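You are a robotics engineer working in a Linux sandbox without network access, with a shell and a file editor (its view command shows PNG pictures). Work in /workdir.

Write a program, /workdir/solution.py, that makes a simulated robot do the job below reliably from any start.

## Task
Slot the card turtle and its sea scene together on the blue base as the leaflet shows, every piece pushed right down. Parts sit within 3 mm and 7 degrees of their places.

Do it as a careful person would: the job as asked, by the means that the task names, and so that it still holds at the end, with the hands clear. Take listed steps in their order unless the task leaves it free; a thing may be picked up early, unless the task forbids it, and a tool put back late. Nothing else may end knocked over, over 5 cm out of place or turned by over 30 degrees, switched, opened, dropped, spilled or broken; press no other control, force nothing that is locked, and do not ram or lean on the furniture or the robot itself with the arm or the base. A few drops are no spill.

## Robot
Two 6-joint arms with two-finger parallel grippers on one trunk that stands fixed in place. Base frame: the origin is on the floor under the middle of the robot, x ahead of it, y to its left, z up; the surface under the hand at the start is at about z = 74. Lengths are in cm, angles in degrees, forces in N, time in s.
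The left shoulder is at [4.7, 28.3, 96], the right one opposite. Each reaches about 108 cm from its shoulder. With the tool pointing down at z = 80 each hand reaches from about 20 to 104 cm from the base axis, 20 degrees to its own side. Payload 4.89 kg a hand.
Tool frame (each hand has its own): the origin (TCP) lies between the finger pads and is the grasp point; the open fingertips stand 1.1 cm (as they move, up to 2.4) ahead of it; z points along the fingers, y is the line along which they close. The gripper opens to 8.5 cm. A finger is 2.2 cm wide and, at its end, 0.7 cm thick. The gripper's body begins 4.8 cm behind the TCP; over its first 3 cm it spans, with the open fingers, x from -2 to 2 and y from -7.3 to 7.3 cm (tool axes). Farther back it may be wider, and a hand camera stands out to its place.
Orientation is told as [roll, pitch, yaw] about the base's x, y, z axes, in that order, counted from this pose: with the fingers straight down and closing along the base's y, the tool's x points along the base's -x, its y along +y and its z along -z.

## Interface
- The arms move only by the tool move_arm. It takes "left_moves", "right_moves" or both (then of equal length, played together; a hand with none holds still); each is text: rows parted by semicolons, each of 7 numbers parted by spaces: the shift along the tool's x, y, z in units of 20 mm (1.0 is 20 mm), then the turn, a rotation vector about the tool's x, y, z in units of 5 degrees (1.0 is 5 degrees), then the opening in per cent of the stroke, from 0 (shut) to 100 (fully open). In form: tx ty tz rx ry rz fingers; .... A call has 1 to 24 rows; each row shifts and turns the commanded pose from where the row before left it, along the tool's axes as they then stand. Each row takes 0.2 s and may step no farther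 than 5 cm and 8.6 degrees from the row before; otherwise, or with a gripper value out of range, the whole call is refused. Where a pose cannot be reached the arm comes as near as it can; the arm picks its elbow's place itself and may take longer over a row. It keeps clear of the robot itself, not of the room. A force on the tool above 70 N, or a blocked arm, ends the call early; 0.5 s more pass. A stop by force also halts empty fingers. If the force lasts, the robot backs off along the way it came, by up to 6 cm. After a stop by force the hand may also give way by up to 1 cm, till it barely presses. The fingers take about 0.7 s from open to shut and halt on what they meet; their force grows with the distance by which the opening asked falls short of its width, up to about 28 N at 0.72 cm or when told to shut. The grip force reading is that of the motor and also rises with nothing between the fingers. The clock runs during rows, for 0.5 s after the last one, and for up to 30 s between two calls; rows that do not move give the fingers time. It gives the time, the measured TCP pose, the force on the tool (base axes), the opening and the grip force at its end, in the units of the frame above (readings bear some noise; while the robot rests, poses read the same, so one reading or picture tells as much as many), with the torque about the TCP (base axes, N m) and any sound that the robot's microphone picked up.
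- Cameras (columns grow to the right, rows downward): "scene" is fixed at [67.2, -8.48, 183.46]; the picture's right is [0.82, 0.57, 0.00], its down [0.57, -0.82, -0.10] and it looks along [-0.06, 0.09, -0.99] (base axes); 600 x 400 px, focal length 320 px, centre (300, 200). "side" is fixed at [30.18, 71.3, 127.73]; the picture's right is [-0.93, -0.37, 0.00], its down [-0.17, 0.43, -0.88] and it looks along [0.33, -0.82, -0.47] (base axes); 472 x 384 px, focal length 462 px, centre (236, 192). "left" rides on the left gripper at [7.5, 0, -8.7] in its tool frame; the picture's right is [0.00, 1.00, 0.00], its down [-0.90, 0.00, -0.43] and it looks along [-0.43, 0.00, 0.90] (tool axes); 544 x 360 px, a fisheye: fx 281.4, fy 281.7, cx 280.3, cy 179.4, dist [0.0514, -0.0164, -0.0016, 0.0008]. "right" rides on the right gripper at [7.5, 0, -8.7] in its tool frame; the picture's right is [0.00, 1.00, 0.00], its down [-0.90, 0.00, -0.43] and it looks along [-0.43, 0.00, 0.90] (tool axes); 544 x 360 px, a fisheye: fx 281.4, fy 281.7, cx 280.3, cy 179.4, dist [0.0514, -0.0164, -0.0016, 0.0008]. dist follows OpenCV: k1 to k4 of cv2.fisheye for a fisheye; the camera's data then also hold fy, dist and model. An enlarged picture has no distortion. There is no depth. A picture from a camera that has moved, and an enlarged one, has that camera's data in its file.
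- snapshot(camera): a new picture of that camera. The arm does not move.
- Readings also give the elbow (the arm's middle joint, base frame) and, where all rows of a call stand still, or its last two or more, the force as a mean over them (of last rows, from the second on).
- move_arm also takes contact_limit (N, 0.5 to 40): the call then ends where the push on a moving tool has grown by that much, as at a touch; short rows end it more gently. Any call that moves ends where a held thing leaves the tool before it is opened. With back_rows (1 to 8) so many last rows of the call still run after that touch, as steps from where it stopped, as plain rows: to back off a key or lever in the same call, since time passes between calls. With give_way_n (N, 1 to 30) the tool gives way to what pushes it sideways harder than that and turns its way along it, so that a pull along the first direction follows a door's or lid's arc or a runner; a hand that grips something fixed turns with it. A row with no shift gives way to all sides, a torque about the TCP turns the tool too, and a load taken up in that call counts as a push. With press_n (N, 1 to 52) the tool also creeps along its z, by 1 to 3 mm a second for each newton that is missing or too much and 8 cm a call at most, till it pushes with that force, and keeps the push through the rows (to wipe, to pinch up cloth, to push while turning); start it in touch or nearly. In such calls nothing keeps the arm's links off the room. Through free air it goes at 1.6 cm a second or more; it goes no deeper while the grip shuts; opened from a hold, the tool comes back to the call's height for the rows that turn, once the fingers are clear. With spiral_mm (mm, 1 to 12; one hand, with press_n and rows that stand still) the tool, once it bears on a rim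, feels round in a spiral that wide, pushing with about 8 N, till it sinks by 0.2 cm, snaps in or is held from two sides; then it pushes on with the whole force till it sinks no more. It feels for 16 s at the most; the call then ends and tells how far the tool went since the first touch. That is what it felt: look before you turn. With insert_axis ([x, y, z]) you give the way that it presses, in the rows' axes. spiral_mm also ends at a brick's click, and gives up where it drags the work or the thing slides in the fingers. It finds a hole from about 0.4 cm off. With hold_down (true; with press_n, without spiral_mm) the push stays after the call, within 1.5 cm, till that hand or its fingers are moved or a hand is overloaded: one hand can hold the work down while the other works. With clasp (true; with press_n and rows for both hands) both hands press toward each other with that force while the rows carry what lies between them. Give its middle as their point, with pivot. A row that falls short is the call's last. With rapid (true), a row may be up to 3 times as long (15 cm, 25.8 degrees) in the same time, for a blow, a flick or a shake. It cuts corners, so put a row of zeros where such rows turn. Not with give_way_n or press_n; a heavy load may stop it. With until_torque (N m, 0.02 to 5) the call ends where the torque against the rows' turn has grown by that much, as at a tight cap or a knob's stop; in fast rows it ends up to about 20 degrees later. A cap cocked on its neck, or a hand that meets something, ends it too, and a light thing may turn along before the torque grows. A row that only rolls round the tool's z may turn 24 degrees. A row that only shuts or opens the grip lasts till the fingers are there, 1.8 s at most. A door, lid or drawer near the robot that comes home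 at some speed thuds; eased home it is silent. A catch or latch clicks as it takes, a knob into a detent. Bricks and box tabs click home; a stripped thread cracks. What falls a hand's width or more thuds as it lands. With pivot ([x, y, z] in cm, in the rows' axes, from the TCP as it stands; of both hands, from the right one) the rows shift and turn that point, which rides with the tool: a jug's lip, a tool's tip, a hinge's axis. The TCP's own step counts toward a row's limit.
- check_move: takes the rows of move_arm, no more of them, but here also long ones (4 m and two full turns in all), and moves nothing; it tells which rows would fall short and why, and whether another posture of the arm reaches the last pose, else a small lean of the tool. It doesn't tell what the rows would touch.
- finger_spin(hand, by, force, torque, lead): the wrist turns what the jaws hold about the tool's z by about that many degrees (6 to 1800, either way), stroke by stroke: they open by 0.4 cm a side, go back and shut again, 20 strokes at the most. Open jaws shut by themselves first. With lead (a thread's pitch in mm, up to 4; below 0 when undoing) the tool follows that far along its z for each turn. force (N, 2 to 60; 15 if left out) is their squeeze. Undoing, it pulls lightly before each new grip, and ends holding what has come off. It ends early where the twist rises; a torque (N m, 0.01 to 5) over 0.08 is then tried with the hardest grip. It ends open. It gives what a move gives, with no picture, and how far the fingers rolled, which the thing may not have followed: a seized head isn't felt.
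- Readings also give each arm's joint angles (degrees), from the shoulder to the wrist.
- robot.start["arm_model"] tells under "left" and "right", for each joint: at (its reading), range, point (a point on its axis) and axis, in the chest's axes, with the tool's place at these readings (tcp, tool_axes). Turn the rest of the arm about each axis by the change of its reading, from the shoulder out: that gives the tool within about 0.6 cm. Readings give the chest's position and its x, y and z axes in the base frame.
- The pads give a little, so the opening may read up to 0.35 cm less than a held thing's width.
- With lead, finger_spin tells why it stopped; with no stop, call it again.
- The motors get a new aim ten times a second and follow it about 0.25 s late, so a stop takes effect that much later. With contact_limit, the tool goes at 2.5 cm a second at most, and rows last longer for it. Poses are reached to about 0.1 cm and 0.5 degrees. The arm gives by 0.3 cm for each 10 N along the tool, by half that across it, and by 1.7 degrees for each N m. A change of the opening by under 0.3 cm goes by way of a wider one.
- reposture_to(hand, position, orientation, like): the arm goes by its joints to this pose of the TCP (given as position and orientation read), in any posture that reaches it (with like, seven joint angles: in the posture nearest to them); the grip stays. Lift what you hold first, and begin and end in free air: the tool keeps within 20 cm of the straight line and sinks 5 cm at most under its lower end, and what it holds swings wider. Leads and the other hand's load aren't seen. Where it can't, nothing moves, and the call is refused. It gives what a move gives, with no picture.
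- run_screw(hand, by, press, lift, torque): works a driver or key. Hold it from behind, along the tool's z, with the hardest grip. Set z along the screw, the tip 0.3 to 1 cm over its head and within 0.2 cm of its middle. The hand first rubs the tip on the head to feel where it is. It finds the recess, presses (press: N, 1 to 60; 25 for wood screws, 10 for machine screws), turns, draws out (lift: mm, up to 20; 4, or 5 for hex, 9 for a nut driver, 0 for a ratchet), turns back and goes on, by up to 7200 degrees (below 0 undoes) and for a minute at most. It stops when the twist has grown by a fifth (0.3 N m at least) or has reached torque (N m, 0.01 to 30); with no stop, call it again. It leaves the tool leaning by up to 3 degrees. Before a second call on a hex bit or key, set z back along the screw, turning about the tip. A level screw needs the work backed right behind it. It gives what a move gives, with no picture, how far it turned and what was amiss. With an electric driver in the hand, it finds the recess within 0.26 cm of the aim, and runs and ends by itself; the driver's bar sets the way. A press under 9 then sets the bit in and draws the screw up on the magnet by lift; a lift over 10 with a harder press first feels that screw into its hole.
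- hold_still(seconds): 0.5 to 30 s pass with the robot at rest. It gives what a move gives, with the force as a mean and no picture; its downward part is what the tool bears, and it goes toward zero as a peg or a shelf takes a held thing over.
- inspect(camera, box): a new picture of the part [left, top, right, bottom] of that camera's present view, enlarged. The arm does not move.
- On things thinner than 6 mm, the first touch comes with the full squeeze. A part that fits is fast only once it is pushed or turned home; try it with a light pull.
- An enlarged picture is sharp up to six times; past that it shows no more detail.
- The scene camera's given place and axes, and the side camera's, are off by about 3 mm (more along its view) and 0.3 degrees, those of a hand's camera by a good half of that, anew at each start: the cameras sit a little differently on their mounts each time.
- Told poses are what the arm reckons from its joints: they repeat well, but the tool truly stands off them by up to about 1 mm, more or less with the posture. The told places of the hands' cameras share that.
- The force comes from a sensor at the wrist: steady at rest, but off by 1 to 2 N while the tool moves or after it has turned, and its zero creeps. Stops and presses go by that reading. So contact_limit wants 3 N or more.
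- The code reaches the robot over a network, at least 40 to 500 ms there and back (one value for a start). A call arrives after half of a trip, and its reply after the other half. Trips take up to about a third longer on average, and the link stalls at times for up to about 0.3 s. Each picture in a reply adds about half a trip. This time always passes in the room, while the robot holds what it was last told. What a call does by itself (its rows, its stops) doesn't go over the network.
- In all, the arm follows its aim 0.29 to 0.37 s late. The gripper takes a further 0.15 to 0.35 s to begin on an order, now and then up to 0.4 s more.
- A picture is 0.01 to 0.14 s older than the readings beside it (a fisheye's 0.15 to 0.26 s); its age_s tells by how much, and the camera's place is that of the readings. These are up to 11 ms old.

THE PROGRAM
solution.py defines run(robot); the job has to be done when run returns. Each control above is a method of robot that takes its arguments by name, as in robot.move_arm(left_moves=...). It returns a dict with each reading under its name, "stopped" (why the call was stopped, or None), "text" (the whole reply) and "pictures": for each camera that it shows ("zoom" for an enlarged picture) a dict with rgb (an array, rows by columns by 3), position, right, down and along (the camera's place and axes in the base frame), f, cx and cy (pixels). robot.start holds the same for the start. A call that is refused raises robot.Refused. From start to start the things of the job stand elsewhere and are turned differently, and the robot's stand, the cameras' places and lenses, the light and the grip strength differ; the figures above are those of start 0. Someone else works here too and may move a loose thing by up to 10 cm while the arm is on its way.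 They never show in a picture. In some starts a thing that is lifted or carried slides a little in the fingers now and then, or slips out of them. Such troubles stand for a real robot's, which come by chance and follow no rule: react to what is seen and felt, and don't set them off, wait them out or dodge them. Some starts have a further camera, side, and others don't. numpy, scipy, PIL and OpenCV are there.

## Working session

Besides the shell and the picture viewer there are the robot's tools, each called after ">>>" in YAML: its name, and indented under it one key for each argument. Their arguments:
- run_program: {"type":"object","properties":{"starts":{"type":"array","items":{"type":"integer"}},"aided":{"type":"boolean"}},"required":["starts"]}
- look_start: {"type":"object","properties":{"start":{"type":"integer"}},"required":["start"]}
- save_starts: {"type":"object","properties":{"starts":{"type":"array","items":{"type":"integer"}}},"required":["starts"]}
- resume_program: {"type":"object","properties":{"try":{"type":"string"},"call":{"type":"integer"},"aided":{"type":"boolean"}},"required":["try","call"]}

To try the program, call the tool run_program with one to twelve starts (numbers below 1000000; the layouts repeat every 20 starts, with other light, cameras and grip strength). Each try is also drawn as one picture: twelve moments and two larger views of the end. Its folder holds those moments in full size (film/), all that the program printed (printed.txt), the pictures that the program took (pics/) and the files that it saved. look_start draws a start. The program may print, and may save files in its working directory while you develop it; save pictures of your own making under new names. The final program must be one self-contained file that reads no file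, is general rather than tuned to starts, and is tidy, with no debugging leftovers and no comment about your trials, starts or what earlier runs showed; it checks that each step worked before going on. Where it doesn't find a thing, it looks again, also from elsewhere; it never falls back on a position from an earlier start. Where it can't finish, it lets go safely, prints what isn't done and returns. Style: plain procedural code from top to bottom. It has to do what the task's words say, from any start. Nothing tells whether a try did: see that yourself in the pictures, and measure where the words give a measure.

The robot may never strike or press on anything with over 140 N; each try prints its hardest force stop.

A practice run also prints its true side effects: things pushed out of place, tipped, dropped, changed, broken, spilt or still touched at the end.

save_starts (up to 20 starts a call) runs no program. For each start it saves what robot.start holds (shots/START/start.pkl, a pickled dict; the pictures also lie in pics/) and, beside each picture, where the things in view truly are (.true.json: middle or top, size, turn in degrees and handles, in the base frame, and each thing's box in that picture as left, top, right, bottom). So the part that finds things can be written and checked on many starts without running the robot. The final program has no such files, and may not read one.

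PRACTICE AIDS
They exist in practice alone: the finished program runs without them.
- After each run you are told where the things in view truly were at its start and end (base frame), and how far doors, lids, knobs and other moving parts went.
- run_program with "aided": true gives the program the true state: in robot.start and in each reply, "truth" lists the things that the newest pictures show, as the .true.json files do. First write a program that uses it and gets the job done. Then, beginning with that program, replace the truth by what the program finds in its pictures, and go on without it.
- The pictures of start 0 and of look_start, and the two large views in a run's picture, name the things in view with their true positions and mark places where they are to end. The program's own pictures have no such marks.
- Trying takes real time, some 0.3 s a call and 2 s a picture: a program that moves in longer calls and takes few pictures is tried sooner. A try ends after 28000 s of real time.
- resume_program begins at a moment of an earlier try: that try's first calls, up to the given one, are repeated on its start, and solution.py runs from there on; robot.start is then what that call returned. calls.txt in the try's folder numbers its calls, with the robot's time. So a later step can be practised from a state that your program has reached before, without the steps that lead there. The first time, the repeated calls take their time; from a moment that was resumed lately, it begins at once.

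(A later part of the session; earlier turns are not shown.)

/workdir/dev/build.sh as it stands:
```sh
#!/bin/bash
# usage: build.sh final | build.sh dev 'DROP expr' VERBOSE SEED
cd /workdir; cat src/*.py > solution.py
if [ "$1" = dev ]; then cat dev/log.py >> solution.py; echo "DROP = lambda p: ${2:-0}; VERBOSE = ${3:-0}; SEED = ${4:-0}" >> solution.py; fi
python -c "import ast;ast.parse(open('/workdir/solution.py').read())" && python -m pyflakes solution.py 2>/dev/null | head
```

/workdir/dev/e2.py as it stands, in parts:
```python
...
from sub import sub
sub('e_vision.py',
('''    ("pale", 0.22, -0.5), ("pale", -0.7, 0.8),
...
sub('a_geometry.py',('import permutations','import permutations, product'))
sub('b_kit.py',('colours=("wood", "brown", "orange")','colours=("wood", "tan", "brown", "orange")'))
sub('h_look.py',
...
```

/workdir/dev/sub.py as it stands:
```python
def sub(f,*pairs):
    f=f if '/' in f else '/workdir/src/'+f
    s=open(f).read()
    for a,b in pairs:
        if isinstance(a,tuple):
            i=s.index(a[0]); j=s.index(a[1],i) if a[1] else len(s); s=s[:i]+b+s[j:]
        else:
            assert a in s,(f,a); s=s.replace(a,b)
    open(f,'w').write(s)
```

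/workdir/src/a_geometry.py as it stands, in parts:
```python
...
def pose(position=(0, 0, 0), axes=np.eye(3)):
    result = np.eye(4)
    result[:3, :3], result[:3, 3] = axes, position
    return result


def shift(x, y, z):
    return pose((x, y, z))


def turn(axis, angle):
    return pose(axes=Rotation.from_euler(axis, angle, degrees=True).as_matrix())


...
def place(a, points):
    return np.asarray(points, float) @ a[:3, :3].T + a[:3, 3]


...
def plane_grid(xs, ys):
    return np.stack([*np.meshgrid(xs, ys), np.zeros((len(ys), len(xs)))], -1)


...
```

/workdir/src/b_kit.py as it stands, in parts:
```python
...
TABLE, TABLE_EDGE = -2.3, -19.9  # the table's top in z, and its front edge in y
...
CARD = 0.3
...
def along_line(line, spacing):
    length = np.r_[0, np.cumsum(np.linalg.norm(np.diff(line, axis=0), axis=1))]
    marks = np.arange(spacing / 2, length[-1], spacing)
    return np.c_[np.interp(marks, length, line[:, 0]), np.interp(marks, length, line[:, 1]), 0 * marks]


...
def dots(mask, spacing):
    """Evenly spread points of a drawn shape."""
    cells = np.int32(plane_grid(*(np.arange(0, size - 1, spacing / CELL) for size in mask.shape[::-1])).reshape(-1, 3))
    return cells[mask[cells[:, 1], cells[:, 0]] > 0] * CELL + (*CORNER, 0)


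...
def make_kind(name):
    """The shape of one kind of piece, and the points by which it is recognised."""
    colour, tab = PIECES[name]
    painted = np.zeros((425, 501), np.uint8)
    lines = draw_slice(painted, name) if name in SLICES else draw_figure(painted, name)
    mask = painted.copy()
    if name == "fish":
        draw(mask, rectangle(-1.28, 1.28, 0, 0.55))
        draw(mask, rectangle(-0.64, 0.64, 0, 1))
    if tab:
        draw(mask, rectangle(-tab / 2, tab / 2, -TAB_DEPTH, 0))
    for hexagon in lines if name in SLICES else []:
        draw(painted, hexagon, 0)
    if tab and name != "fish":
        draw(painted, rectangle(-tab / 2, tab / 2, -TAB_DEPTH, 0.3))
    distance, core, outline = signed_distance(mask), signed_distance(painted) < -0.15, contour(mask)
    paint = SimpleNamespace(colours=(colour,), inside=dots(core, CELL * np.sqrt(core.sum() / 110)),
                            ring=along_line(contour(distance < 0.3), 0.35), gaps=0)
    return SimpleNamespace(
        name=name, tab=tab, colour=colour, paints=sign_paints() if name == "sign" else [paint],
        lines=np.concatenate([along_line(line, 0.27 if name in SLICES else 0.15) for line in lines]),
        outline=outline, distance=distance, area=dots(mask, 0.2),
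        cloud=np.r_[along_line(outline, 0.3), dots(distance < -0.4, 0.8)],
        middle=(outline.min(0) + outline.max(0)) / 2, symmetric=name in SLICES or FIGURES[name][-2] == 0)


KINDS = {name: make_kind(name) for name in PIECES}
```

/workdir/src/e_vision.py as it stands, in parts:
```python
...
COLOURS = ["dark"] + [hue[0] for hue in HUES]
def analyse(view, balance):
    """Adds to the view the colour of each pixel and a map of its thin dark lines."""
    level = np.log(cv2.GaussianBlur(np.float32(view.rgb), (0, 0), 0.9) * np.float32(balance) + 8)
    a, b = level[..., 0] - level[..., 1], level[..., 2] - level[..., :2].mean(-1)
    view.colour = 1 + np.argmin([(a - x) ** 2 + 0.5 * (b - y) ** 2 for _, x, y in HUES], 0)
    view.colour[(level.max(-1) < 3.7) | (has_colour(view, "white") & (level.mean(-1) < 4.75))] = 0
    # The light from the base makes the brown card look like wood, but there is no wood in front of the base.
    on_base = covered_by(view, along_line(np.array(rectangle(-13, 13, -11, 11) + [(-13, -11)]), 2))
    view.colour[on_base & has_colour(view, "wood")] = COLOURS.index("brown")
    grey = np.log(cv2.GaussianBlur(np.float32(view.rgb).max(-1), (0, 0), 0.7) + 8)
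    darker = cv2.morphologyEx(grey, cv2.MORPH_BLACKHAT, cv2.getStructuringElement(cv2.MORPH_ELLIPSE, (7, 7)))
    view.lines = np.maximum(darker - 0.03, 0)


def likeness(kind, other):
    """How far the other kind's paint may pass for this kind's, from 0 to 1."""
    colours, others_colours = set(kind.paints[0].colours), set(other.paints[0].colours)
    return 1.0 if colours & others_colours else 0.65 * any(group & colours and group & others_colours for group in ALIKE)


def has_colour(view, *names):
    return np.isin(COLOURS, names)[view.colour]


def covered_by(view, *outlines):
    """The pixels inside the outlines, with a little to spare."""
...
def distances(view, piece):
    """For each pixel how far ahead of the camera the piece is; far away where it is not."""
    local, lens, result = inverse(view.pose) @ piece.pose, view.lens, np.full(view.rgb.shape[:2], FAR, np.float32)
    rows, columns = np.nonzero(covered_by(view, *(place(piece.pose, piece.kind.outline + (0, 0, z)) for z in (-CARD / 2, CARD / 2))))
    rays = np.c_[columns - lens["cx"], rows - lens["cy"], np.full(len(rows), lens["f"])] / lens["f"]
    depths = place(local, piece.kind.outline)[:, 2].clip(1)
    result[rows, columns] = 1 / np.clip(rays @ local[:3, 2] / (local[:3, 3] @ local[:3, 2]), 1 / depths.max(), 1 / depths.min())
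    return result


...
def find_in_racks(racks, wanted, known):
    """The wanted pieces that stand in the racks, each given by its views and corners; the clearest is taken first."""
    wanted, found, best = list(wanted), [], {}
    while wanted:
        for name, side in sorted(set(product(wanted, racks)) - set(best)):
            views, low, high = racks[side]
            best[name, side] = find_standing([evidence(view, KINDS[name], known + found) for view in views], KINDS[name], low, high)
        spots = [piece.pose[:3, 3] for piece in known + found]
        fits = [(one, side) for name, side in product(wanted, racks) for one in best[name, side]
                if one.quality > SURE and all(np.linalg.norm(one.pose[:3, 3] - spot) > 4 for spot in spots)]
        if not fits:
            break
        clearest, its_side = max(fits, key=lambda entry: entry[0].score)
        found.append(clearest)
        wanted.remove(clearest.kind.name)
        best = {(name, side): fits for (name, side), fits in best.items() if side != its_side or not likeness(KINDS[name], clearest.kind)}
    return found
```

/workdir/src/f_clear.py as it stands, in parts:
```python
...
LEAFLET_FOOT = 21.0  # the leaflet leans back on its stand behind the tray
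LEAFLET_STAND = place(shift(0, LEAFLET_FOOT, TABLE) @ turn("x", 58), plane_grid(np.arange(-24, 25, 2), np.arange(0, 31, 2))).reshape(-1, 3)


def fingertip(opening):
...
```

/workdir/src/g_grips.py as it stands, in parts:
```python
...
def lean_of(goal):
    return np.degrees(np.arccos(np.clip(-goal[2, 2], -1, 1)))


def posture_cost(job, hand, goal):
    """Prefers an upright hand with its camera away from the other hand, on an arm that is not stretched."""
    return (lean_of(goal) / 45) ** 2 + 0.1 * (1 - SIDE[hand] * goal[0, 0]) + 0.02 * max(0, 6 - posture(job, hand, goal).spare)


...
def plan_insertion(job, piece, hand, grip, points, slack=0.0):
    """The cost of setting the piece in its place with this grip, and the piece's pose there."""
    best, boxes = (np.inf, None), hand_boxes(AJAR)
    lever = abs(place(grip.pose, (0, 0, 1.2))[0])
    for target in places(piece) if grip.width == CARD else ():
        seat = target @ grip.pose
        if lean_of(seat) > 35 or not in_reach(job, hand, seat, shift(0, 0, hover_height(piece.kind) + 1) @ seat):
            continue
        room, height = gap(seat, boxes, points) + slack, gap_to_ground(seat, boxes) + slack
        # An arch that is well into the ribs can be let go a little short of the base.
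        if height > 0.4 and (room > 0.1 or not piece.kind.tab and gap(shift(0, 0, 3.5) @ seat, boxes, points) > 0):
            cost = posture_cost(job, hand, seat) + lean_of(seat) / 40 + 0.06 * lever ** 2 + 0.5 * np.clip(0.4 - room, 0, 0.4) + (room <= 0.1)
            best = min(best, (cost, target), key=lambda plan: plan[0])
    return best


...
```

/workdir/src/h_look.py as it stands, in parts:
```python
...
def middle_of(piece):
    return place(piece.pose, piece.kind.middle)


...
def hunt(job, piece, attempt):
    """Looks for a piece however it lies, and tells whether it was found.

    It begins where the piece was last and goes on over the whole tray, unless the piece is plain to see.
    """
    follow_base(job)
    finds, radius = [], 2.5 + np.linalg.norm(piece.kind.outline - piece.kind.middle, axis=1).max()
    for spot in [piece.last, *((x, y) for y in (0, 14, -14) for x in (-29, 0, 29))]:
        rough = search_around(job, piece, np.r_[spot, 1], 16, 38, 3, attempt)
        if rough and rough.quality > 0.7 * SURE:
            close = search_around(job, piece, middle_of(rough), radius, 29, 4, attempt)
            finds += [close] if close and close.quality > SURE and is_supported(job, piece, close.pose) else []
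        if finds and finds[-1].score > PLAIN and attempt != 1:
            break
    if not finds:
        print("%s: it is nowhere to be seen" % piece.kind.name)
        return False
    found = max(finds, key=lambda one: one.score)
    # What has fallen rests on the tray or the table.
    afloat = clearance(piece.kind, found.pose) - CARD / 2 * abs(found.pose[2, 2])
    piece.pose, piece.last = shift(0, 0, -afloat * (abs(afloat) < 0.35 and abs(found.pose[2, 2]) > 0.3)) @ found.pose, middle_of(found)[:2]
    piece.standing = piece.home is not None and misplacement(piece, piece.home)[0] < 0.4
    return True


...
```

```bash
cd /workdir; cp -r src src_bak_036; python - <<'E'
exec(open('dev/sub.py').read())
sub('e_vision.py',('''    view.colour[on_base & has_colour(view, "wood")] = COLOURS.index("brown")
''','''    view.colour[on_base & has_colour(view, "wood")] = COLOURS.index("brown")
    # The sign's thin red writing blurs into its white card.
    view.colour[has_colour(view, "wood", "brown") & (a > 0.17) & (a + b > -0.03) & (level.mean(-1) > 4.65)] = COLOURS.index("pink")
'''))
E
dev/build.sh dev 0 0 0; time python dev/t_hues.py; cat dev/log.py; awk '{ if (length($0) > 135) print FILENAME": "FNR": "length($0) }' src/*.py
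```

```text
long rib       slot old [1.16 1.44] new [1.25 1.51] | observe old [1.29 1.38] new [1.29 1.39] | seated old [1.66 1.74] new [1.67 1.75] |
short rib      slot old [1.01 1.53] new [1.43 1.66] | observe old [0.81 1.29] new [0.83 1.32] | seated old [1.3  1.64] new [1.34 1.67] |
large arch     slot old [1.87 2.04] new [1.87 2.04] | observe old [1.7  1.89] new [1.7  1.89] | seated old [1.39 1.68] new [1.39 1.68] |
medium arch    slot old [1.84 2.01] new [1.84 2.01] | observe old [1.26 1.88] new [1.18 1.88] | seated old [1.24 1.36] new [1.24 1.34] |
small arch     slot old [1.81 1.99] new [1.81 2.  ] | observe old [0.44 1.78] new [0.44 1.79] | seated old [1.23 1.44] new [1.18 1.41] |
head           slot old [2.01 2.13] new [2.01 2.13] | observe old [1.52 1.9 ] new [1.53 1.91] | seated old [2.11 2.21] new [2.12 2.21] |
tail           slot old [2.12 2.31] new [2.12 2.31] | observe old [1.39 1.6 ] new [1.39 1.59] | seated old [2.44 2.52] new [2.46 2.52] |
large flipper  slot old [2.12 2.35] new [2.12 2.36] | observe old [1.09 1.58] new [1.08 1.58] | seated old [2.01 2.34] new [2.03 2.35] |
small flipper  slot old [2.17 2.31] new [2.17 2.31] | observe old [0.71 1.81] new [0.76 1.81] | seated old [0.   2.38] new [0.   2.37] |
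sign           slot old [2.03 2.12] new [2.03 2.12] | observe old [1.83 1.92] new [1.83 1.92] | seated old [2.05 2.25] new [2.05 2.25] |
seaweed        slot old [1.34 1.53] new [1.45 1.61] | observe old [1.54 1.8 ] new [1.6  1.79] | seated old [1.7  1.77] new [1.75 1.82] |
starfish       slot old [1.97 2.06] new [1.97 2.06] | observe old [1.15 1.38] new [1.15 1.38] | seated old [2.1  2.17] new [2.1  2.17] |
coral          slot old [2.02 2.08] new [2.02 2.08] | observe old [0.6  1.05] new [0.6  1.05] | seated old [2.03 2.06] new [2.03 2.06] |
fish           slot old [2.19 2.25] new [2.19 2.25] | observe old [0.95 1.14] new [0.95 1.14] | seated old [2.1  2.18] new [2.1  2.18] |


# ---- dev logging
import pickle, time, traceback
CAP = 4500
_run = run
def run(robot):
    np.set_printoptions(precision=2, suppress=True, linewidth=200); G = globals(); t0 = time.time(); S = SimpleNamespace(job=None, n=0, piece=None, last=None, stack=[], drops=[], rng=None)
    def say(*a): print('%4.0f' % S.job.reading['t'], *a)
    def desc(T): return 'at %s u%s n%s' % (T[:3, 3], T[:3, 0], T[:3, 2])
    def state(job): return dict(pieces=[dict(vars(p), kind=p.kind.name) for p in job.pieces], base=dict(job.base), aim=dict(job.aim), opening=dict(job.opening), balance=dict(job.balance), room=job.room, reading={k: x for k, x in job.reading.items() if k not in ('pictures', 'truth', 'arm_model')}, cur=[p is S.piece for p in job.pieces].index(True) if S.piece else None)
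    def wrap(name, before=None, after=None):
        f = G[name]
        def g(*a, **k):
            if before: before(*a, **k)
            S.stack.append(name)
            try: r = f(*a, **k)
            finally: S.stack.pop()
            if after: after(r, *a, **k)
            return r
        G[name] = g
    class Rb:
        def __getattr__(s, n):
            if n == 'inspect':
                def f(**k): S.last = robot.inspect(**k); return S.last
                return f
            return getattr(robot, n)
    def made(r, *a): S.job = r; r.robot = Rb(); S.rng = np.random.default_rng(int(abs(robot.start['pictures']['scene']['position'][0]) * 1000) + SEED)
    wrap('new_job', after=made)
    def shot(v, job, hand, pts):
        if time.time() - t0 > CAP and S.stack != ['final', 'photograph'] and S.stack != ['final']: raise TimeoutError('dev time cap')
        pickle.dump(dict(tag=' '.join(S.stack), hand=hand, view=vars(v), truth=S.last.get('truth'), balance=job.balance.get(hand), state=state(job)), open('v%03d.pkl' % S.n, 'wb')); S.n += 1
    wrap('photograph', after=shot)
    def drove(s, job, hand, goals, **k):
        if S.stack and S.stack[-1] == 'push_free' or VERBOSE and 'take_hold' in S.stack[-1:]: say('   drv', tool(job, hand)[:3, 3], job.reading[hand + '_wrist_force'], job.reading[hand + '_opening'], (s or '')[:50])
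        if s and 'as was asked' not in s: say('  stop', S.stack[-3:], hand, s[:90], tool(job, hand)[:3, 3], job.reading[hand + '_opening'])
        elif not s and goals:
            e = difference(goals[-1], tool(job, hand))
            if np.abs(e[:3]).max() > 0.45 or np.abs(e[3:]).max() > 1.5: say('  off', S.stack[-3:], hand, goals[-1][:3, 3], e)
    wrap('drive', after=drove)
    wrap('calibrate', after=lambda r, job, h: say(h, job.base[h][:3, 3], difference(np.eye(4), job.mount_error[h])))
    wrap('survey', after=lambda r, job: say('survey missing', [p.kind.name for p in job.pieces if p.pose is None], S.n))
    def begin(job, p):
        S.piece = p; say('==', p.kind.name, p.place[:2, 3], 'v%d' % S.n, 'real %.0f' % (time.time() - t0)); S.drops = [1] * int(S.rng.random() < DROP(p))
    wrap('build', before=begin, after=lambda r, job, p: r or say('FAILED', p.kind.name))
    def fitted(r, views, kind, guess, *a, **k):
        if S.stack and S.stack[-1] in ('find_in_slot', 'observe', 'looks_seated'):
            e = difference(guess, r.pose); odd = r.quality < 0.7 or np.abs(e[:3]).max() > 0.2 or np.abs(e[3:]).max() > 2.5
            if odd or VERBOSE: say('  fit', S.stack[-1], kind.name, e, 'q %.2f s %.2f' % (r.quality, r.score), 'v%d' % (S.n - 1))
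    wrap('fit', after=fitted); wrap('follow_base')
    wrap('base_among', after=lambda r, *a: S.stack[-1:] == ['follow_base'] and say('  base', r if r is None else r[:2, 3]))
    for n in ('find_in_slot', 'observe', 'best_fits', 'hunt', 'travel', 'insert', 'pick_up', 'let_go', 'back_off', 'watch', 'inspect_all'): wrap(n)
    wrap('looks_seated', after=lambda r, p, v: r or say('  NOT SEATED?', p.kind.name))
    def searched(r, job, p, c, rad, *a):
        tr = [(t['centre'], t['tilt']) for t in (S.last.get('truth') or []) if r and np.linalg.norm(np.array(t['centre']) - place(job.base['right'], middle_of(r))) < 2]
        say('  search', c, 'v%d' % (S.n - 1), r and ('q %.2f s %.2f mid %s ' % (r.quality, r.score, middle_of(r)) + desc(r.pose)), [(place(inverse(job.base['right']), c_), t) for c_, t in tr])
    wrap('search_around', after=searched)
    def planned(r, job, p):
        if 'plan_push' not in S.stack and (not p.standing or not r or lean_of(r.goal) > 1):
            say('  plan', r and '%s cost %.2f width %.1f depth %.2f lean %.0f tip %s ax %s open %.1f' % (r.hand, r.cost, r.grip.width, r.grip.depth, lean_of(r.goal), place(r.grip.pose, (0, 0, 2.3)), r.grip.pose[:3, 2], r.opening))
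    wrap('plan_pick', after=planned)
    wrap('plan_push', after=lambda r, job, p, h: say('  push', r and (r.dragging, r.start[:3, 3], r.end[:3, 3], place(r.result, p.kind.middle), r.result[:3, 2])))
    wrap('take_hold', after=lambda r, job, p, plan: p.standing or say('  took', difference(plan.goal, tool(job, plan.hand)), job.reading[plan.hand + '_opening'], job.reading[plan.hand + '_wrist_force']))
    wrap('meeting_pose', after=lambda r, job, g, a, b: say('  meet', r[:3, 3], 'lean %.0f' % lean_of(r @ a), 'taker tip', place(b, (0, 0, 2.4)), b[:3, 2]))
    wrap('hand_over', after=lambda r, job, p: say('  handed over'))
    def pressed(r, job, p, target, feel=False):
        left = height_left(job, p, target)
        if abs(left) > 0.2 or feel or VERBOSE: say('  pressed left %.2f' % left, feel, difference(target @ p.grip.pose, tool(job, p.hand)))
    wrap('press_home', after=pressed)
    for n in ('straighten', 'put_down', 'push_free'): wrap(n, before=lambda *a, n=n: say('  ' + n))
    mv = G['move']
    def move2(job, hand, *goals, **k):
        p = S.piece
        if S.drops and p and p.hand == hand and S.stack[-2:] == ['insert', 'travel'] and goals:
            a, b = aim(job, hand), goals[-1]; d = np.linalg.norm((b - a)[:2, 3])
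            if d > 1 and S.rng.random() < max(0.35, d / 22):
                path = sweep(job, hand, a, b, 0.5); mv(job, hand, path[S.rng.integers(len(path))]); S.drops.pop(); say('  DROP', tool(job, hand)[:3, 3])
                drive(job, hand, [], opening=0.8, rest=1); drive(job, hand, [shift(0, 0, 4) @ aim(job, hand)]); drive(job, hand, [], opening=SHUT, rest=2); raise Trouble('dropped on purpose')
        return mv(job, hand, *goals, **k)
    G['move'] = move2
    try: _run(robot)
    except TimeoutError: print('TIME CAP'); return
    except Exception: print(traceback.format_exc()); return
    job = S.job; S.stack = ['final']
    if not any(p.hand for p in job.pieces): go_to_view(job, 'right', (0, 0, 3), [(38, 0, 20, 8)]); photograph(job, 'right', box_around((-14, -12, 0), (14, 12, 10))); park(job, 'right')
    print('real', time.time() - t0)
_run2 = run
def run(robot):
    _run2(robot); print('.' * 2500)
src/e_vision.py: 207: 138
src/f_clear.py: 9: 139
src/g_grips.py: 86: 141
src/h_look.py: 160: 139
real	0m57.018s
user	1m45.732s
sys	0m5.495s
```

```bash
cd /workdir; python - <<'E'
exec(open('dev/sub.py').read())
sub('e_vision.py',('''        best = {(name, side): fits for (name, side), fits in best.items() if side != its_side or not likeness(KINDS[name], clearest.kind)}
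''','''        best = {(name, side): fits for (name, side), fits in best.items()
                if side != its_side or not likeness(KINDS[name], clearest.kind)}
'''),
('''    rows, columns = np.nonzero(covered_by(view, *(place(piece.pose, piece.kind.outline + (0, 0, z)) for z in (-CARD / 2, CARD / 2))))
''','''    faces = [place(piece.pose, piece.kind.outline + (0, 0, z)) for z in (-CARD / 2, CARD / 2)]
    rows, columns = np.nonzero(covered_by(view, *faces))
'''))
sub('f_clear.py',('''LEAFLET_STAND = place(shift(0, LEAFLET_FOOT, TABLE) @ turn("x", 58), plane_grid(np.arange(-24, 25, 2), np.arange(0, 31, 2))).reshape(-1, 3)
''','''LEAFLET_STAND = place(shift(0, LEAFLET_FOOT, TABLE) @ turn("x", 58),
                      plane_grid(np.arange(-24, 25, 2), np.arange(0, 31, 2)).reshape(-1, 3))
'''))
sub('g_grips.py',('''            cost = posture_cost(job, hand, seat) + lean_of(seat) / 40 + 0.06 * lever ** 2 + 0.5 * np.clip(0.4 - room, 0, 0.4) + (room <= 0.1)
''','''            cost = posture_cost(job, hand, seat) + lean_of(seat) / 40 + 0.06 * lever ** 2
            cost += 0.5 * np.clip(0.4 - room, 0, 0.4) + (room <= 0.1)
'''))
sub('h_look.py',('''    piece.pose, piece.last = shift(0, 0, -afloat * (abs(afloat) < 0.35 and abs(found.pose[2, 2]) > 0.3)) @ found.pose, middle_of(found)[:2]
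''','''    piece.pose = shift(0, 0, -afloat * (abs(afloat) < 0.35 and abs(found.pose[2, 2]) > 0.3)) @ found.pose
    piece.last = middle_of(found)[:2]
'''))
sub('b_kit.py',('''        outline=outline, distance=distance, area=dots(mask, 0.2),
        cloud=np.r_[along_line(outline, 0.3), dots(distance < -0.4, 0.8)],
''','''        outline=outline, distance=distance, area=dots(mask, 0.2), cloud=np.r_[along_line(outline, 0.3), dots(distance < -0.4, 0.8)],
'''))
E
awk '{ if (length($0) > 132) print FILENAME": "FNR": "length($0) }' src/*.py; dev/build.sh dev '0.15' 0 7
```

```text
src/g_grips.py: 155: 135
src/i_handle.py: 110: 135
```

>>> run_program:
  starts: [63,64,65,66,67,68,69,70,71,72,73,74]

```text
start 63: the program ran to its end; ended at 885 s after 518 calls; force stops 0; side effects: none; picture: runs/037_start63/film.png
truly, at the start (base frame, cm): long shell rib middle [80.6, 39.9, 79.2], turned -90.0 degrees; short shell rib middle [69.0, 39.7, 78.9], turned -90.0 degrees; short shell rib middle [69.0, -25.7, 78.9], turned -90.0 degrees; large shell arch middle [74.8, 39.7, 78.7], turned -90.0 degrees; medium shell arch middle [63.2, 40.3, 78.5], turned -90.0 degrees; medium shell arch middle [63.2, -25.3, 78.5], turned -90.0 degrees; small shell arch middle [57.4, 39.3, 78.0], turned -90.0 degrees; small shell arch middle [57.4, -24.9, 78.0], turned -90.0 degrees; turtle head middle [74.8, 28.7, 78.9], turned -90.0 degrees; turtle tail middle [57.4, -16.3, 77.4], turned -90.0 degrees; large flipper middle [63.2, 29.0, 77.6], turned -90.0 degrees; large flipper middle [74.8, -18.5, 77.6], turned -90.0 degrees; small flipper middle [57.4, 30.3, 77.2], turned -90.0 degrees; small flipper middle [63.2, -15.0, 77.2], turned -90.0 degrees; seaweed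 frond middle [80.6, 26.7, 80.7], turned -90.0 degrees; seaweed frond middle [80.6, -15.3, 80.7], turned -90.0 degrees
truly, at the end (base frame, cm): long shell rib middle [68.9, 7.0, 79.2], turned -91.0 degrees; short shell rib middle [65.9, 7.0, 78.9], turned -91.0 degrees; short shell rib middle [71.9, 7.0, 78.9], turned -91.0 degrees; large shell arch middle [68.9, 7.0, 79.7], turned 0.0 degrees; medium shell arch middle [68.9, 9.7, 79.5], turned 180.0 degrees; medium shell arch middle [68.9, 4.2, 79.5], turned 0.0 degrees; small shell arch middle [69.0, 12.4, 79.0], turned 0.0 degrees; small shell arch middle [68.8, 1.6, 79.0], turned 0.0 degrees; turtle head middle [68.9, 17.6, 78.9], turned -90.0 degrees; turtle tail middle [68.9, -2.7, 77.4], turned -90.0 degrees; large flipper middle [61.6, 11.5, 77.6], turned -90.0 degrees; large flipper middle [76.2, 11.4, 77.6], turned -90.0 degrees; small flipper middle [61.6, 1.9, 77.2], turned -90.0 degrees; small flipper middle [76.3, 1.9, 77.2], turned -90.0 degrees; seaweed frond middle [79.0, 17.8, 80.7], turned -90.0 degrees; seaweed frond middle [79.1, -3.8, 80.7], turned -90.0 degrees
.....................................................................................................................................................................................................................................................................................................................................................................................................................................................................................................................................................................................................................................................................................................................................................................................................................................................................................................................................................................................................................................................................................................................................................................................................................................................................................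..............................................................................................................................................................................................................................................................................................................................................................................................................................................................................................................................................................................................................................................................................................................................................................................................................................................................................................................................................................................................................................................................................................................................................................................................................................................................................................................

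start 64: the program ran to its end; ended at 1933 s after 852 calls; force stops 0; side effects: none; picture: runs/037_start64/film.png
truly, at the start (base frame, cm): long shell rib middle [80.6, 39.9, 79.2], turned -90.0 degrees; short shell rib middle [69.0, 39.7, 78.9], turned -90.0 degrees; short shell rib middle [69.0, -25.7, 78.9], turned -90.0 degrees; large shell arch middle [74.8, 39.7, 78.7], turned -90.0 degrees; medium shell arch middle [63.2, 40.3, 78.5], turned -90.0 degrees; medium shell arch middle [63.2, -25.3, 78.5], turned -90.0 degrees; small shell arch middle [57.4, 39.3, 78.0], turned -90.0 degrees; small shell arch middle [57.4, -24.9, 78.0], turned -90.0 degrees; turtle head middle [74.8, 28.7, 78.9], turned -90.0 degrees; turtle tail middle [57.4, -16.3, 77.4], turned -90.0 degrees; large flipper middle [63.2, 29.0, 77.6], turned -90.0 degrees; large flipper middle [74.8, -18.5, 77.6], turned -90.0 degrees; small flipper middle [57.4, 30.3, 77.2], turned -90.0 degrees; small flipper middle [63.2, -15.0, 77.2], turned -90.0 degrees; seaweed frond middle [80.6, 26.7, 80.7], turned -90.0 degrees; seaweed frond middle [80.6, -15.3, 80.7], turned -90.0 degrees
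truly, at the end (base frame, cm): long shell rib middle [69.0, 7.1, 79.2], turned -89.0 degrees; short shell rib middle [72.0, 7.1, 78.9], turned -89.0 degrees; short shell rib middle [66.0, 7.1, 78.9], turned -89.0 degrees; large shell arch middle [69.0, 7.0, 79.7], turned 0.0 degrees; medium shell arch middle [69.0, 9.8, 79.5], turned -180.0 degrees; medium shell arch middle [69.1, 4.3, 79.5], turned -180.0 degrees; small shell arch middle [68.9, 12.5, 79.0], turned 0.0 degrees; small shell arch middle [69.1, 1.7, 79.0], turned 0.0 degrees; turtle head middle [69.0, 17.7, 78.9], turned -90.0 degrees; turtle tail middle [69.0, -2.7, 77.4], turned -90.0 degrees; large flipper middle [61.7, 11.5, 77.6], turned -90.0 degrees; large flipper middle [76.3, 11.5, 77.6], turned -90.0 degrees; small flipper middle [61.7, 1.9, 77.2], turned -90.0 degrees; small flipper middle [76.3, 1.9, 77.2], turned -89.0 degrees; seaweed frond middle [79.1, 17.9, 80.7], turned -90.0 degrees; seaweed frond middle [79.1, -3.7, 80.7], turned -90.0 degrees
........................................................................................................................................................................................................................................................................................................................................................................................................................................................................................................................................................................................................................................................................................................................................................................................................................................................................................................................................................................................................................................................................................................................................................................................................................................................................................................................................................................................................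...........................................................................................................................................................................................................................................................................................................................................................................................................................................................................................................................................................................................................................................................................................................................................................................................................................................................................................................................................................................................................................................................................................................................................................................................

start 65: the program ran to its end; ended at 1658 s after 808 calls; force stops 0; side effects: none; picture: runs/037_start65/film.png
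truly, at the start (base frame, cm): long shell rib middle [80.6, 29.9, 79.2], turned -90.0 degrees; short shell rib middle [69.0, 29.7, 78.9], turned -90.0 degrees; short shell rib middle [69.0, -35.7, 78.9], turned -90.0 degrees; large shell arch middle [74.8, 29.7, 78.7], turned -90.0 degrees; medium shell arch middle [63.2, 30.3, 78.5], turned -90.0 degrees; medium shell arch middle [63.2, -35.3, 78.5], turned -90.0 degrees; small shell arch middle [57.4, 29.3, 78.0], turned -90.0 degrees; small shell arch middle [57.4, -34.9, 78.0], turned -90.0 degrees; turtle head middle [74.8, 18.7, 78.9], turned -90.0 degrees; turtle tail middle [57.4, -26.3, 77.4], turned -90.0 degrees; large flipper middle [63.2, 19.0, 77.6], turned -90.0 degrees; large flipper middle [74.8, -28.5, 77.6], turned -90.0 degrees; small flipper middle [57.4, 20.3, 77.2], turned -90.0 degrees; small flipper middle [63.2, -25.0, 77.2], turned -90.0 degrees; seaweed frond middle [80.6, 16.7, 80.7], turned -90.0 degrees; seaweed frond middle [80.6, -25.3, 80.7], turned -90.0 degrees
truly, at the end (base frame, cm): long shell rib middle [69.0, -3.0, 79.2], turned -91.0 degrees; short shell rib middle [72.0, -3.0, 78.9], turned -91.0 degrees; short shell rib middle [66.0, -3.0, 78.9], turned -91.0 degrees; large shell arch middle [68.9, -3.0, 79.7], turned -1.0 degrees; medium shell arch middle [69.0, -0.3, 79.5], turned 0.0 degrees; medium shell arch middle [68.9, -5.7, 79.5], turned 180.0 degrees; small shell arch middle [69.0, 2.4, 79.0], turned 0.0 degrees; small shell arch middle [68.9, -8.4, 79.0], turned 179.0 degrees; turtle head middle [69.0, 7.6, 78.9], turned -90.0 degrees; turtle tail middle [68.9, -12.8, 77.4], turned -90.0 degrees; large flipper middle [61.6, 1.4, 77.6], turned -90.0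 degrees; large flipper middle [76.2, 1.4, 77.6], turned -90.0 degrees; small flipper middle [61.6, -8.1, 77.2], turned -90.0 degrees; small flipper middle [76.2, -8.2, 77.2], turned -90.0 degrees; seaweed frond middle [79.1, 7.8, 80.7], turned -90.0 degrees; seaweed frond middle [79.1, -13.8, 80.7], turned -90.0 degrees
.............................................................................................................................................................................................................................................................................................................................................................................................................................................................................................................................................................................................................................................................................................................................................................................................................................................................................................................................................................................................................................................................................................................................................................................................................................................................................................................................................................................................................................................................................................................................................................................................................................................................................................................................................................................................................................................................................................................................................................................................................................................................................................................................................................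......................................................................................................................................................................................................................................................................................................................................................................................................................................

start 66: the program ran to its end; ended at 977 s after 560 calls; force stops 0; side effects: none; picture: runs/037_start66/film.png
truly, at the start (base frame, cm): long shell rib middle [65.6, 29.9, 79.2], turned -90.0 degrees; short shell rib middle [54.0, 29.7, 78.9], turned -90.0 degrees; short shell rib middle [54.0, -35.7, 78.9], turned -90.0 degrees; large shell arch middle [59.8, 29.7, 78.7], turned -90.0 degrees; medium shell arch middle [48.2, 30.3, 78.5], turned -90.0 degrees; medium shell arch middle [48.2, -35.3, 78.5], turned -90.0 degrees; small shell arch middle [42.4, 29.3, 78.0], turned -90.0 degrees; small shell arch middle [42.4, -34.9, 78.0], turned -90.0 degrees; turtle head middle [59.8, 18.7, 78.9], turned -90.0 degrees; turtle tail middle [42.4, -26.3, 77.4], turned -90.0 degrees; large flipper middle [48.2, 19.0, 77.6], turned -90.0 degrees; large flipper middle [59.8, -28.5, 77.6], turned -90.0 degrees; small flipper middle [42.4, 20.3, 77.2], turned -90.0 degrees; small flipper middle [48.2, -25.0, 77.2], turned -90.0 degrees; seaweed frond middle [65.6, 16.7, 80.7], turned -90.0 degrees; seaweed frond middle [65.6, -25.3, 80.7], turned -90.0 degrees
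truly, at the end (base frame, cm): long shell rib middle [54.0, -3.0, 79.2], turned -89.0 degrees; short shell rib middle [57.0, -3.0, 78.9], turned -89.0 degrees; short shell rib middle [51.0, -3.0, 78.9], turned -89.0 degrees; large shell arch middle [54.0, -3.0, 79.7], turned 0.0 degrees; medium shell arch middle [54.0, -0.3, 79.5], turned -180.0 degrees; medium shell arch middle [54.1, -5.7, 79.5], turned 0.0 degrees; small shell arch middle [53.9, 2.4, 79.0], turned -180.0 degrees; small shell arch middle [54.0, -8.3, 79.0], turned 0.0 degrees; turtle head middle [53.9, 7.6, 78.9], turned -90.0 degrees; turtle tail middle [54.0, -12.7, 77.4], turned -90.0 degrees; large flipper middle [46.6, 1.4, 77.6], turned -90.0 degrees; large flipper middle [61.2, 1.4, 77.6], turned -90.0 degrees; small flipper middle [46.7, -8.1, 77.2], turned -89.0 degrees; small flipper middle [61.3, -8.1, 77.2], turned -89.0 degrees; seaweed frond middle [64.1, 7.8, 80.7], turned -90.0 degrees; seaweed frond middle [64.1, -13.7, 80.7], turned -90.0 degrees
..................................................................................................................................................................................................................................................................................................................................................................................................................................................................................................................................................................................................................................................................................................................................................................................................................................................................................................................................................................................................................................................................................................................................................................................................................................................................................................................................................................................................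.................................................................................................................................................................................................................................................................................................................................................................................................................................................................................................................................................................................................................................................................................................................................................................................................................................................................................................................................................................................................................................................................................................................................................................................................

start 67: the program ran to its end; ended at 1219 s after 602 calls; force stops 0; side effects: none; picture: runs/037_start67/film.png
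truly, at the start (base frame, cm): long shell rib middle [75.6, 34.9, 79.2], turned -90.0 degrees; short shell rib middle [64.0, 34.7, 78.9], turned -90.0 degrees; short shell rib middle [64.0, -30.7, 78.9], turned -90.0 degrees; large shell arch middle [69.8, 34.7, 78.7], turned -90.0 degrees; medium shell arch middle [58.2, 35.3, 78.5], turned -90.0 degrees; medium shell arch middle [58.2, -30.3, 78.5], turned -90.0 degrees; small shell arch middle [52.4, 34.3, 78.0], turned -90.0 degrees; small shell arch middle [52.4, -29.9, 78.0], turned -90.0 degrees; turtle head middle [69.8, 23.7, 78.9], turned -90.0 degrees; turtle tail middle [52.4, -21.3, 77.4], turned -90.0 degrees; large flipper middle [58.2, 24.0, 77.6], turned -90.0 degrees; large flipper middle [69.8, -23.5, 77.6], turned -90.0 degrees; small flipper middle [52.4, 25.3, 77.2], turned -90.0 degrees; small flipper middle [58.2, -20.0, 77.2], turned -90.0 degrees; seaweed frond middle [75.6, 21.7, 80.7], turned -90.0 degrees; seaweed frond middle [75.6, -20.3, 80.7], turned -90.0 degrees
truly, at the end (base frame, cm): long shell rib middle [64.0, 2.0, 79.2], turned -90.0 degrees; short shell rib middle [61.0, 2.0, 78.9], turned -90.0 degrees; short shell rib middle [67.0, 2.0, 78.9], turned -90.0 degrees; large shell arch middle [64.0, 2.0, 79.7], turned 180.0 degrees; medium shell arch middle [64.0, 4.7, 79.5], turned 0.0 degrees; medium shell arch middle [64.0, -0.7, 79.5], turned 0.0 degrees; small shell arch middle [64.0, 7.4, 79.0], turned 0.0 degrees; small shell arch middle [64.0, -3.4, 79.0], turned 0.0 degrees; turtle head middle [64.0, 12.6, 78.9], turned -90.0 degrees; turtle tail middle [64.0, -7.7, 77.4], turned -90.0 degrees; large flipper middle [56.6, 6.5, 77.6], turned -90.0 degrees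; large flipper middle [71.3, 6.5, 77.6], turned -90.0 degrees; small flipper middle [56.7, -3.1, 77.2], turned -90.0 degrees; small flipper middle [71.2, -3.1, 77.2], turned -90.0 degrees; seaweed frond middle [74.1, 12.8, 80.7], turned -90.0 degrees; seaweed frond middle [74.1, -8.8, 80.7], turned -90.0 degrees
.....................................................................................................................................................................................................................................................................................................................................................................................................................................................................................................................................................................................................................................................................................................................................................................................................................................................................................................................................................................................................................................................................................................................................................................................................................................................................................................................................................................................................................................................................................................................................................................................................................................................................................................................................................................................................................................................................................................................................................................................................................................................................................................................................................................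..............................................................................................................................................................................................................................................................................................................................................................................................................................

start 68: the program ran to its end; ended at 1466 s after 669 calls; force stops 0; side effects: st sign0 is still touched; picture: runs/037_start68/film.png
truly, at the start (base frame, cm): long shell rib middle [80.6, 34.9, 79.2], turned -90.0 degrees; short shell rib middle [69.0, 34.7, 78.9], turned -90.0 degrees; short shell rib middle [69.0, -30.7, 78.9], turned -90.0 degrees; large shell arch middle [74.8, 34.7, 78.7], turned -90.0 degrees; medium shell arch middle [63.2, 35.3, 78.5], turned -90.0 degrees; medium shell arch middle [63.2, -30.3, 78.5], turned -90.0 degrees; small shell arch middle [57.4, 34.3, 78.0], turned -90.0 degrees; small shell arch middle [57.4, -29.9, 78.0], turned -90.0 degrees; turtle head middle [74.8, 23.7, 78.9], turned -90.0 degrees; turtle tail middle [57.4, -21.3, 77.4], turned -90.0 degrees; large flipper middle [63.2, 24.0, 77.6], turned -90.0 degrees; large flipper middle [74.8, -23.5, 77.6], turned -90.0 degrees; small flipper middle [57.4, 25.3, 77.2], turned -90.0 degrees; small flipper middle [63.2, -20.0, 77.2], turned -90.0 degrees; seaweed frond middle [80.6, 21.7, 80.7], turned -90.0 degrees; seaweed frond middle [80.6, -20.3, 80.7], turned -90.0 degrees
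truly, at the end (base frame, cm): long shell rib middle [69.0, 2.1, 79.2], turned -91.0 degrees; short shell rib middle [72.0, 2.1, 78.9], turned 89.0 degrees; short shell rib middle [66.0, 2.1, 78.9], turned -91.0 degrees; large shell arch middle [69.0, 2.1, 79.7], turned -180.0 degrees; medium shell arch middle [69.0, 4.8, 79.5], turned 0.0 degrees; medium shell arch middle [69.0, -0.6, 79.5], turned 0.0 degrees; small shell arch middle [69.0, 7.5, 79.0], turned 0.0 degrees; small shell arch middle [68.9, -3.3, 79.0], turned 0.0 degrees; turtle head middle [69.0, 12.7, 78.9], turned -90.0 degrees; turtle tail middle [69.0, -7.7, 77.4], turned -90.0 degrees; large flipper middle [61.7, 6.5, 77.6], turned -90.0 degrees; large flipper middle [76.3, 6.5, 77.6], turned -90.0 degrees; small flipper middle [61.7, -3.0, 77.2], turned -89.0 degrees; small flipper middle [76.3, -3.1, 77.2], turned -90.0 degrees; seaweed frond middle [80.6, 21.7, 80.7], turned -90.0 degrees; seaweed frond middle [80.5, -20.3, 80.7], turned -90.0 degrees
..........................................................................................................................................................................................................................................................................................................................................................................................................................................................................................................................................................................................................................................................................................................................................................................................................................................................................................................................................................................................................................................................................................................................................................................................................................................................................................................................................................................................................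.........................................................................................................................................................................................................................................................................................................................................................................................................................................................................................................................................................................................................................................................................................................................................................................................................................................................................................................................................................................................................................................................................................................................................................................................

start 69: the program ran to its end; ended at 1201 s after 564 calls; force stops 0; side effects: none; picture: runs/037_start69/film.png
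truly, at the start (base frame, cm): long shell rib middle [70.6, 39.9, 79.2], turned -90.0 degrees; short shell rib middle [59.0, 39.7, 78.9], turned -90.0 degrees; short shell rib middle [59.0, -25.7, 78.9], turned -90.0 degrees; large shell arch middle [64.8, 39.7, 78.7], turned -90.0 degrees; medium shell arch middle [53.2, 40.3, 78.5], turned -90.0 degrees; medium shell arch middle [53.2, -25.3, 78.5], turned -90.0 degrees; small shell arch middle [47.4, 39.3, 78.0], turned -90.0 degrees; small shell arch middle [47.4, -24.9, 78.0], turned -90.0 degrees; turtle head middle [64.8, 28.7, 78.9], turned -90.0 degrees; turtle tail middle [47.4, -16.3, 77.4], turned -90.0 degrees; large flipper middle [53.2, 29.0, 77.6], turned -90.0 degrees; large flipper middle [64.8, -18.5, 77.6], turned -90.0 degrees; small flipper middle [47.4, 30.3, 77.2], turned -90.0 degrees; small flipper middle [53.2, -15.0, 77.2], turned -90.0 degrees; seaweed frond middle [70.6, 26.7, 80.7], turned -90.0 degrees; seaweed frond middle [70.6, -15.3, 80.7], turned -90.0 degrees
truly, at the end (base frame, cm): long shell rib middle [58.9, 7.0, 79.2], turned -90.0 degrees; short shell rib middle [61.9, 7.1, 78.9], turned -90.0 degrees; short shell rib middle [55.9, 7.0, 78.9], turned -90.0 degrees; large shell arch middle [59.0, 7.0, 79.7], turned 0.0 degrees; medium shell arch middle [59.0, 9.7, 79.5], turned 0.0 degrees; medium shell arch middle [59.0, 4.3, 79.5], turned -180.0 degrees; small shell arch middle [59.0, 12.4, 79.0], turned 0.0 degrees; small shell arch middle [58.9, 1.6, 79.0], turned -180.0 degrees; turtle head middle [59.0, 17.6, 78.9], turned -90.0 degrees; turtle tail middle [58.9, -2.7, 77.4], turned -90.0 degrees; large flipper middle [51.6, 11.5, 77.6], turned -90.0 degrees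; large flipper middle [66.2, 11.5, 77.6], turned -90.0 degrees; small flipper middle [51.7, 1.9, 77.2], turned -90.0 degrees; small flipper middle [66.2, 1.9, 77.2], turned -90.0 degrees; seaweed frond middle [69.3, 17.8, 80.7], turned -90.0 degrees; seaweed frond middle [69.0, -3.8, 80.7], turned -90.0 degrees
......................................................................................................................................................................................................................................................................................................................................................................................................................................................................................................................................................................................................................................................................................................................................................................................................................................................................................................................................................................................................................................................................................................................................................................................................................................................................................................................................................................................................................................................................................................................................................................................................................................................................................................................................................................................................................................................................................................................................................................................................................................................................................................................................................................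.............................................................................................................................................................................................................................................................................................................................................................................................................................

start 70: the program ran to its end; ended at 1897 s after 891 calls; force stops 0; side effects: none; picture: runs/037_start70/film.png
truly, at the start (base frame, cm): long shell rib middle [85.6, 34.9, 79.2], turned -90.0 degrees; short shell rib middle [74.0, 34.7, 78.9], turned -90.0 degrees; short shell rib middle [74.0, -30.7, 78.9], turned -90.0 degrees; large shell arch middle [79.8, 34.7, 78.7], turned -90.0 degrees; medium shell arch middle [68.2, 35.3, 78.5], turned -90.0 degrees; medium shell arch middle [68.2, -30.3, 78.5], turned -90.0 degrees; small shell arch middle [62.4, 34.3, 78.0], turned -90.0 degrees; small shell arch middle [62.4, -29.9, 78.0], turned -90.0 degrees; turtle head middle [79.8, 23.7, 78.9], turned -90.0 degrees; turtle tail middle [62.4, -21.3, 77.4], turned -90.0 degrees; large flipper middle [68.2, 24.0, 77.6], turned -90.0 degrees; large flipper middle [79.8, -23.5, 77.6], turned -90.0 degrees; small flipper middle [62.4, 25.3, 77.2], turned -90.0 degrees; small flipper middle [68.2, -20.0, 77.2], turned -90.0 degrees; seaweed frond middle [85.6, 21.7, 80.7], turned -90.0 degrees; seaweed frond middle [85.6, -20.3, 80.7], turned -90.0 degrees
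truly, at the end (base frame, cm): long shell rib middle [74.0, 2.1, 79.2], turned -90.0 degrees; short shell rib middle [77.0, 2.1, 78.9], turned -90.0 degrees; short shell rib middle [71.0, 2.0, 78.9], turned -90.0 degrees; large shell arch middle [74.0, 2.0, 79.7], turned 0.0 degrees; medium shell arch middle [73.9, 4.7, 79.5], turned -180.0 degrees; medium shell arch middle [74.0, -0.7, 79.5], turned -180.0 degrees; small shell arch middle [73.9, 7.4, 79.0], turned 0.0 degrees; small shell arch middle [73.9, -3.3, 79.0], turned -180.0 degrees; turtle head middle [74.0, 12.6, 78.9], turned -90.0 degrees; turtle tail middle [74.0, -7.7, 77.4], turned -90.0 degrees; large flipper middle [66.7, 6.5, 77.6], turned -89.0 degrees; large flipper middle [81.3, 6.5, 77.6], turned -90.0 degrees; small flipper middle [66.7, -3.1, 77.2], turned -90.0 degrees; small flipper middle [81.3, -3.1, 77.2], turned -90.0 degrees; seaweed frond middle [84.1, 12.9, 80.7], turned -90.0 degrees; seaweed frond middle [84.1, -8.7, 80.7], turned -90.0 degrees
....................................................................................................................................................................................................................................................................................................................................................................................................................................................................................................................................................................................................................................................................................................................................................................................................................................................................................................................................................................................................................................................................................................................................................................................................................................................................................................................................................................................................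...............................................................................................................................................................................................................................................................................................................................................................................................................................................................................................................................................................................................................................................................................................................................................................................................................................................................................................................................................................................................................................................................................................................................................................................................

start 71: the program ran to its end; ended at 1876 s after 899 calls; force stops 0; side effects: none; picture: runs/037_start71/film.png
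truly, at the start (base frame, cm): long shell rib middle [75.6, 29.9, 79.2], turned -90.0 degrees; short shell rib middle [64.0, 29.7, 78.9], turned -90.0 degrees; short shell rib middle [64.0, -35.7, 78.9], turned -90.0 degrees; large shell arch middle [69.8, 29.7, 78.7], turned -90.0 degrees; medium shell arch middle [58.2, 30.3, 78.5], turned -90.0 degrees; medium shell arch middle [58.2, -35.3, 78.5], turned -90.0 degrees; small shell arch middle [52.4, 29.3, 78.0], turned -90.0 degrees; small shell arch middle [52.4, -34.9, 78.0], turned -90.0 degrees; turtle head middle [69.8, 18.7, 78.9], turned -90.0 degrees; turtle tail middle [52.4, -26.3, 77.4], turned -90.0 degrees; large flipper middle [58.2, 19.0, 77.6], turned -90.0 degrees; large flipper middle [69.8, -28.5, 77.6], turned -90.0 degrees; small flipper middle [52.4, 20.3, 77.2], turned -90.0 degrees; small flipper middle [58.2, -25.0, 77.2], turned -90.0 degrees; seaweed frond middle [75.6, 16.7, 80.7], turned -90.0 degrees; seaweed frond middle [75.6, -25.3, 80.7], turned -90.0 degrees
truly, at the end (base frame, cm): long shell rib middle [64.0, -3.0, 79.2], turned -90.0 degrees; short shell rib middle [67.0, -3.0, 78.9], turned -90.0 degrees; short shell rib middle [61.0, -2.9, 78.9], turned -90.0 degrees; large shell arch middle [64.0, -3.0, 79.7], turned 0.0 degrees; medium shell arch middle [64.0, -0.3, 79.5], turned 180.0 degrees; medium shell arch middle [64.0, -5.7, 79.5], turned 0.0 degrees; small shell arch middle [64.0, 2.4, 79.0], turned 0.0 degrees; small shell arch middle [64.0, -8.4, 79.0], turned 179.0 degrees; turtle head middle [64.0, 7.6, 78.9], turned -90.0 degrees; turtle tail middle [64.0, -12.7, 77.4], turned -90.0 degrees; large flipper middle [56.7, 1.5, 77.6], turned -90.0 degrees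; large flipper middle [71.3, 1.4, 77.6], turned -90.0 degrees; small flipper middle [56.7, -8.1, 77.2], turned -90.0 degrees; small flipper middle [71.3, -8.1, 77.2], turned -90.0 degrees; seaweed frond middle [74.1, 7.9, 80.7], turned -90.0 degrees; seaweed frond middle [74.1, -13.8, 80.7], turned -90.0 degrees
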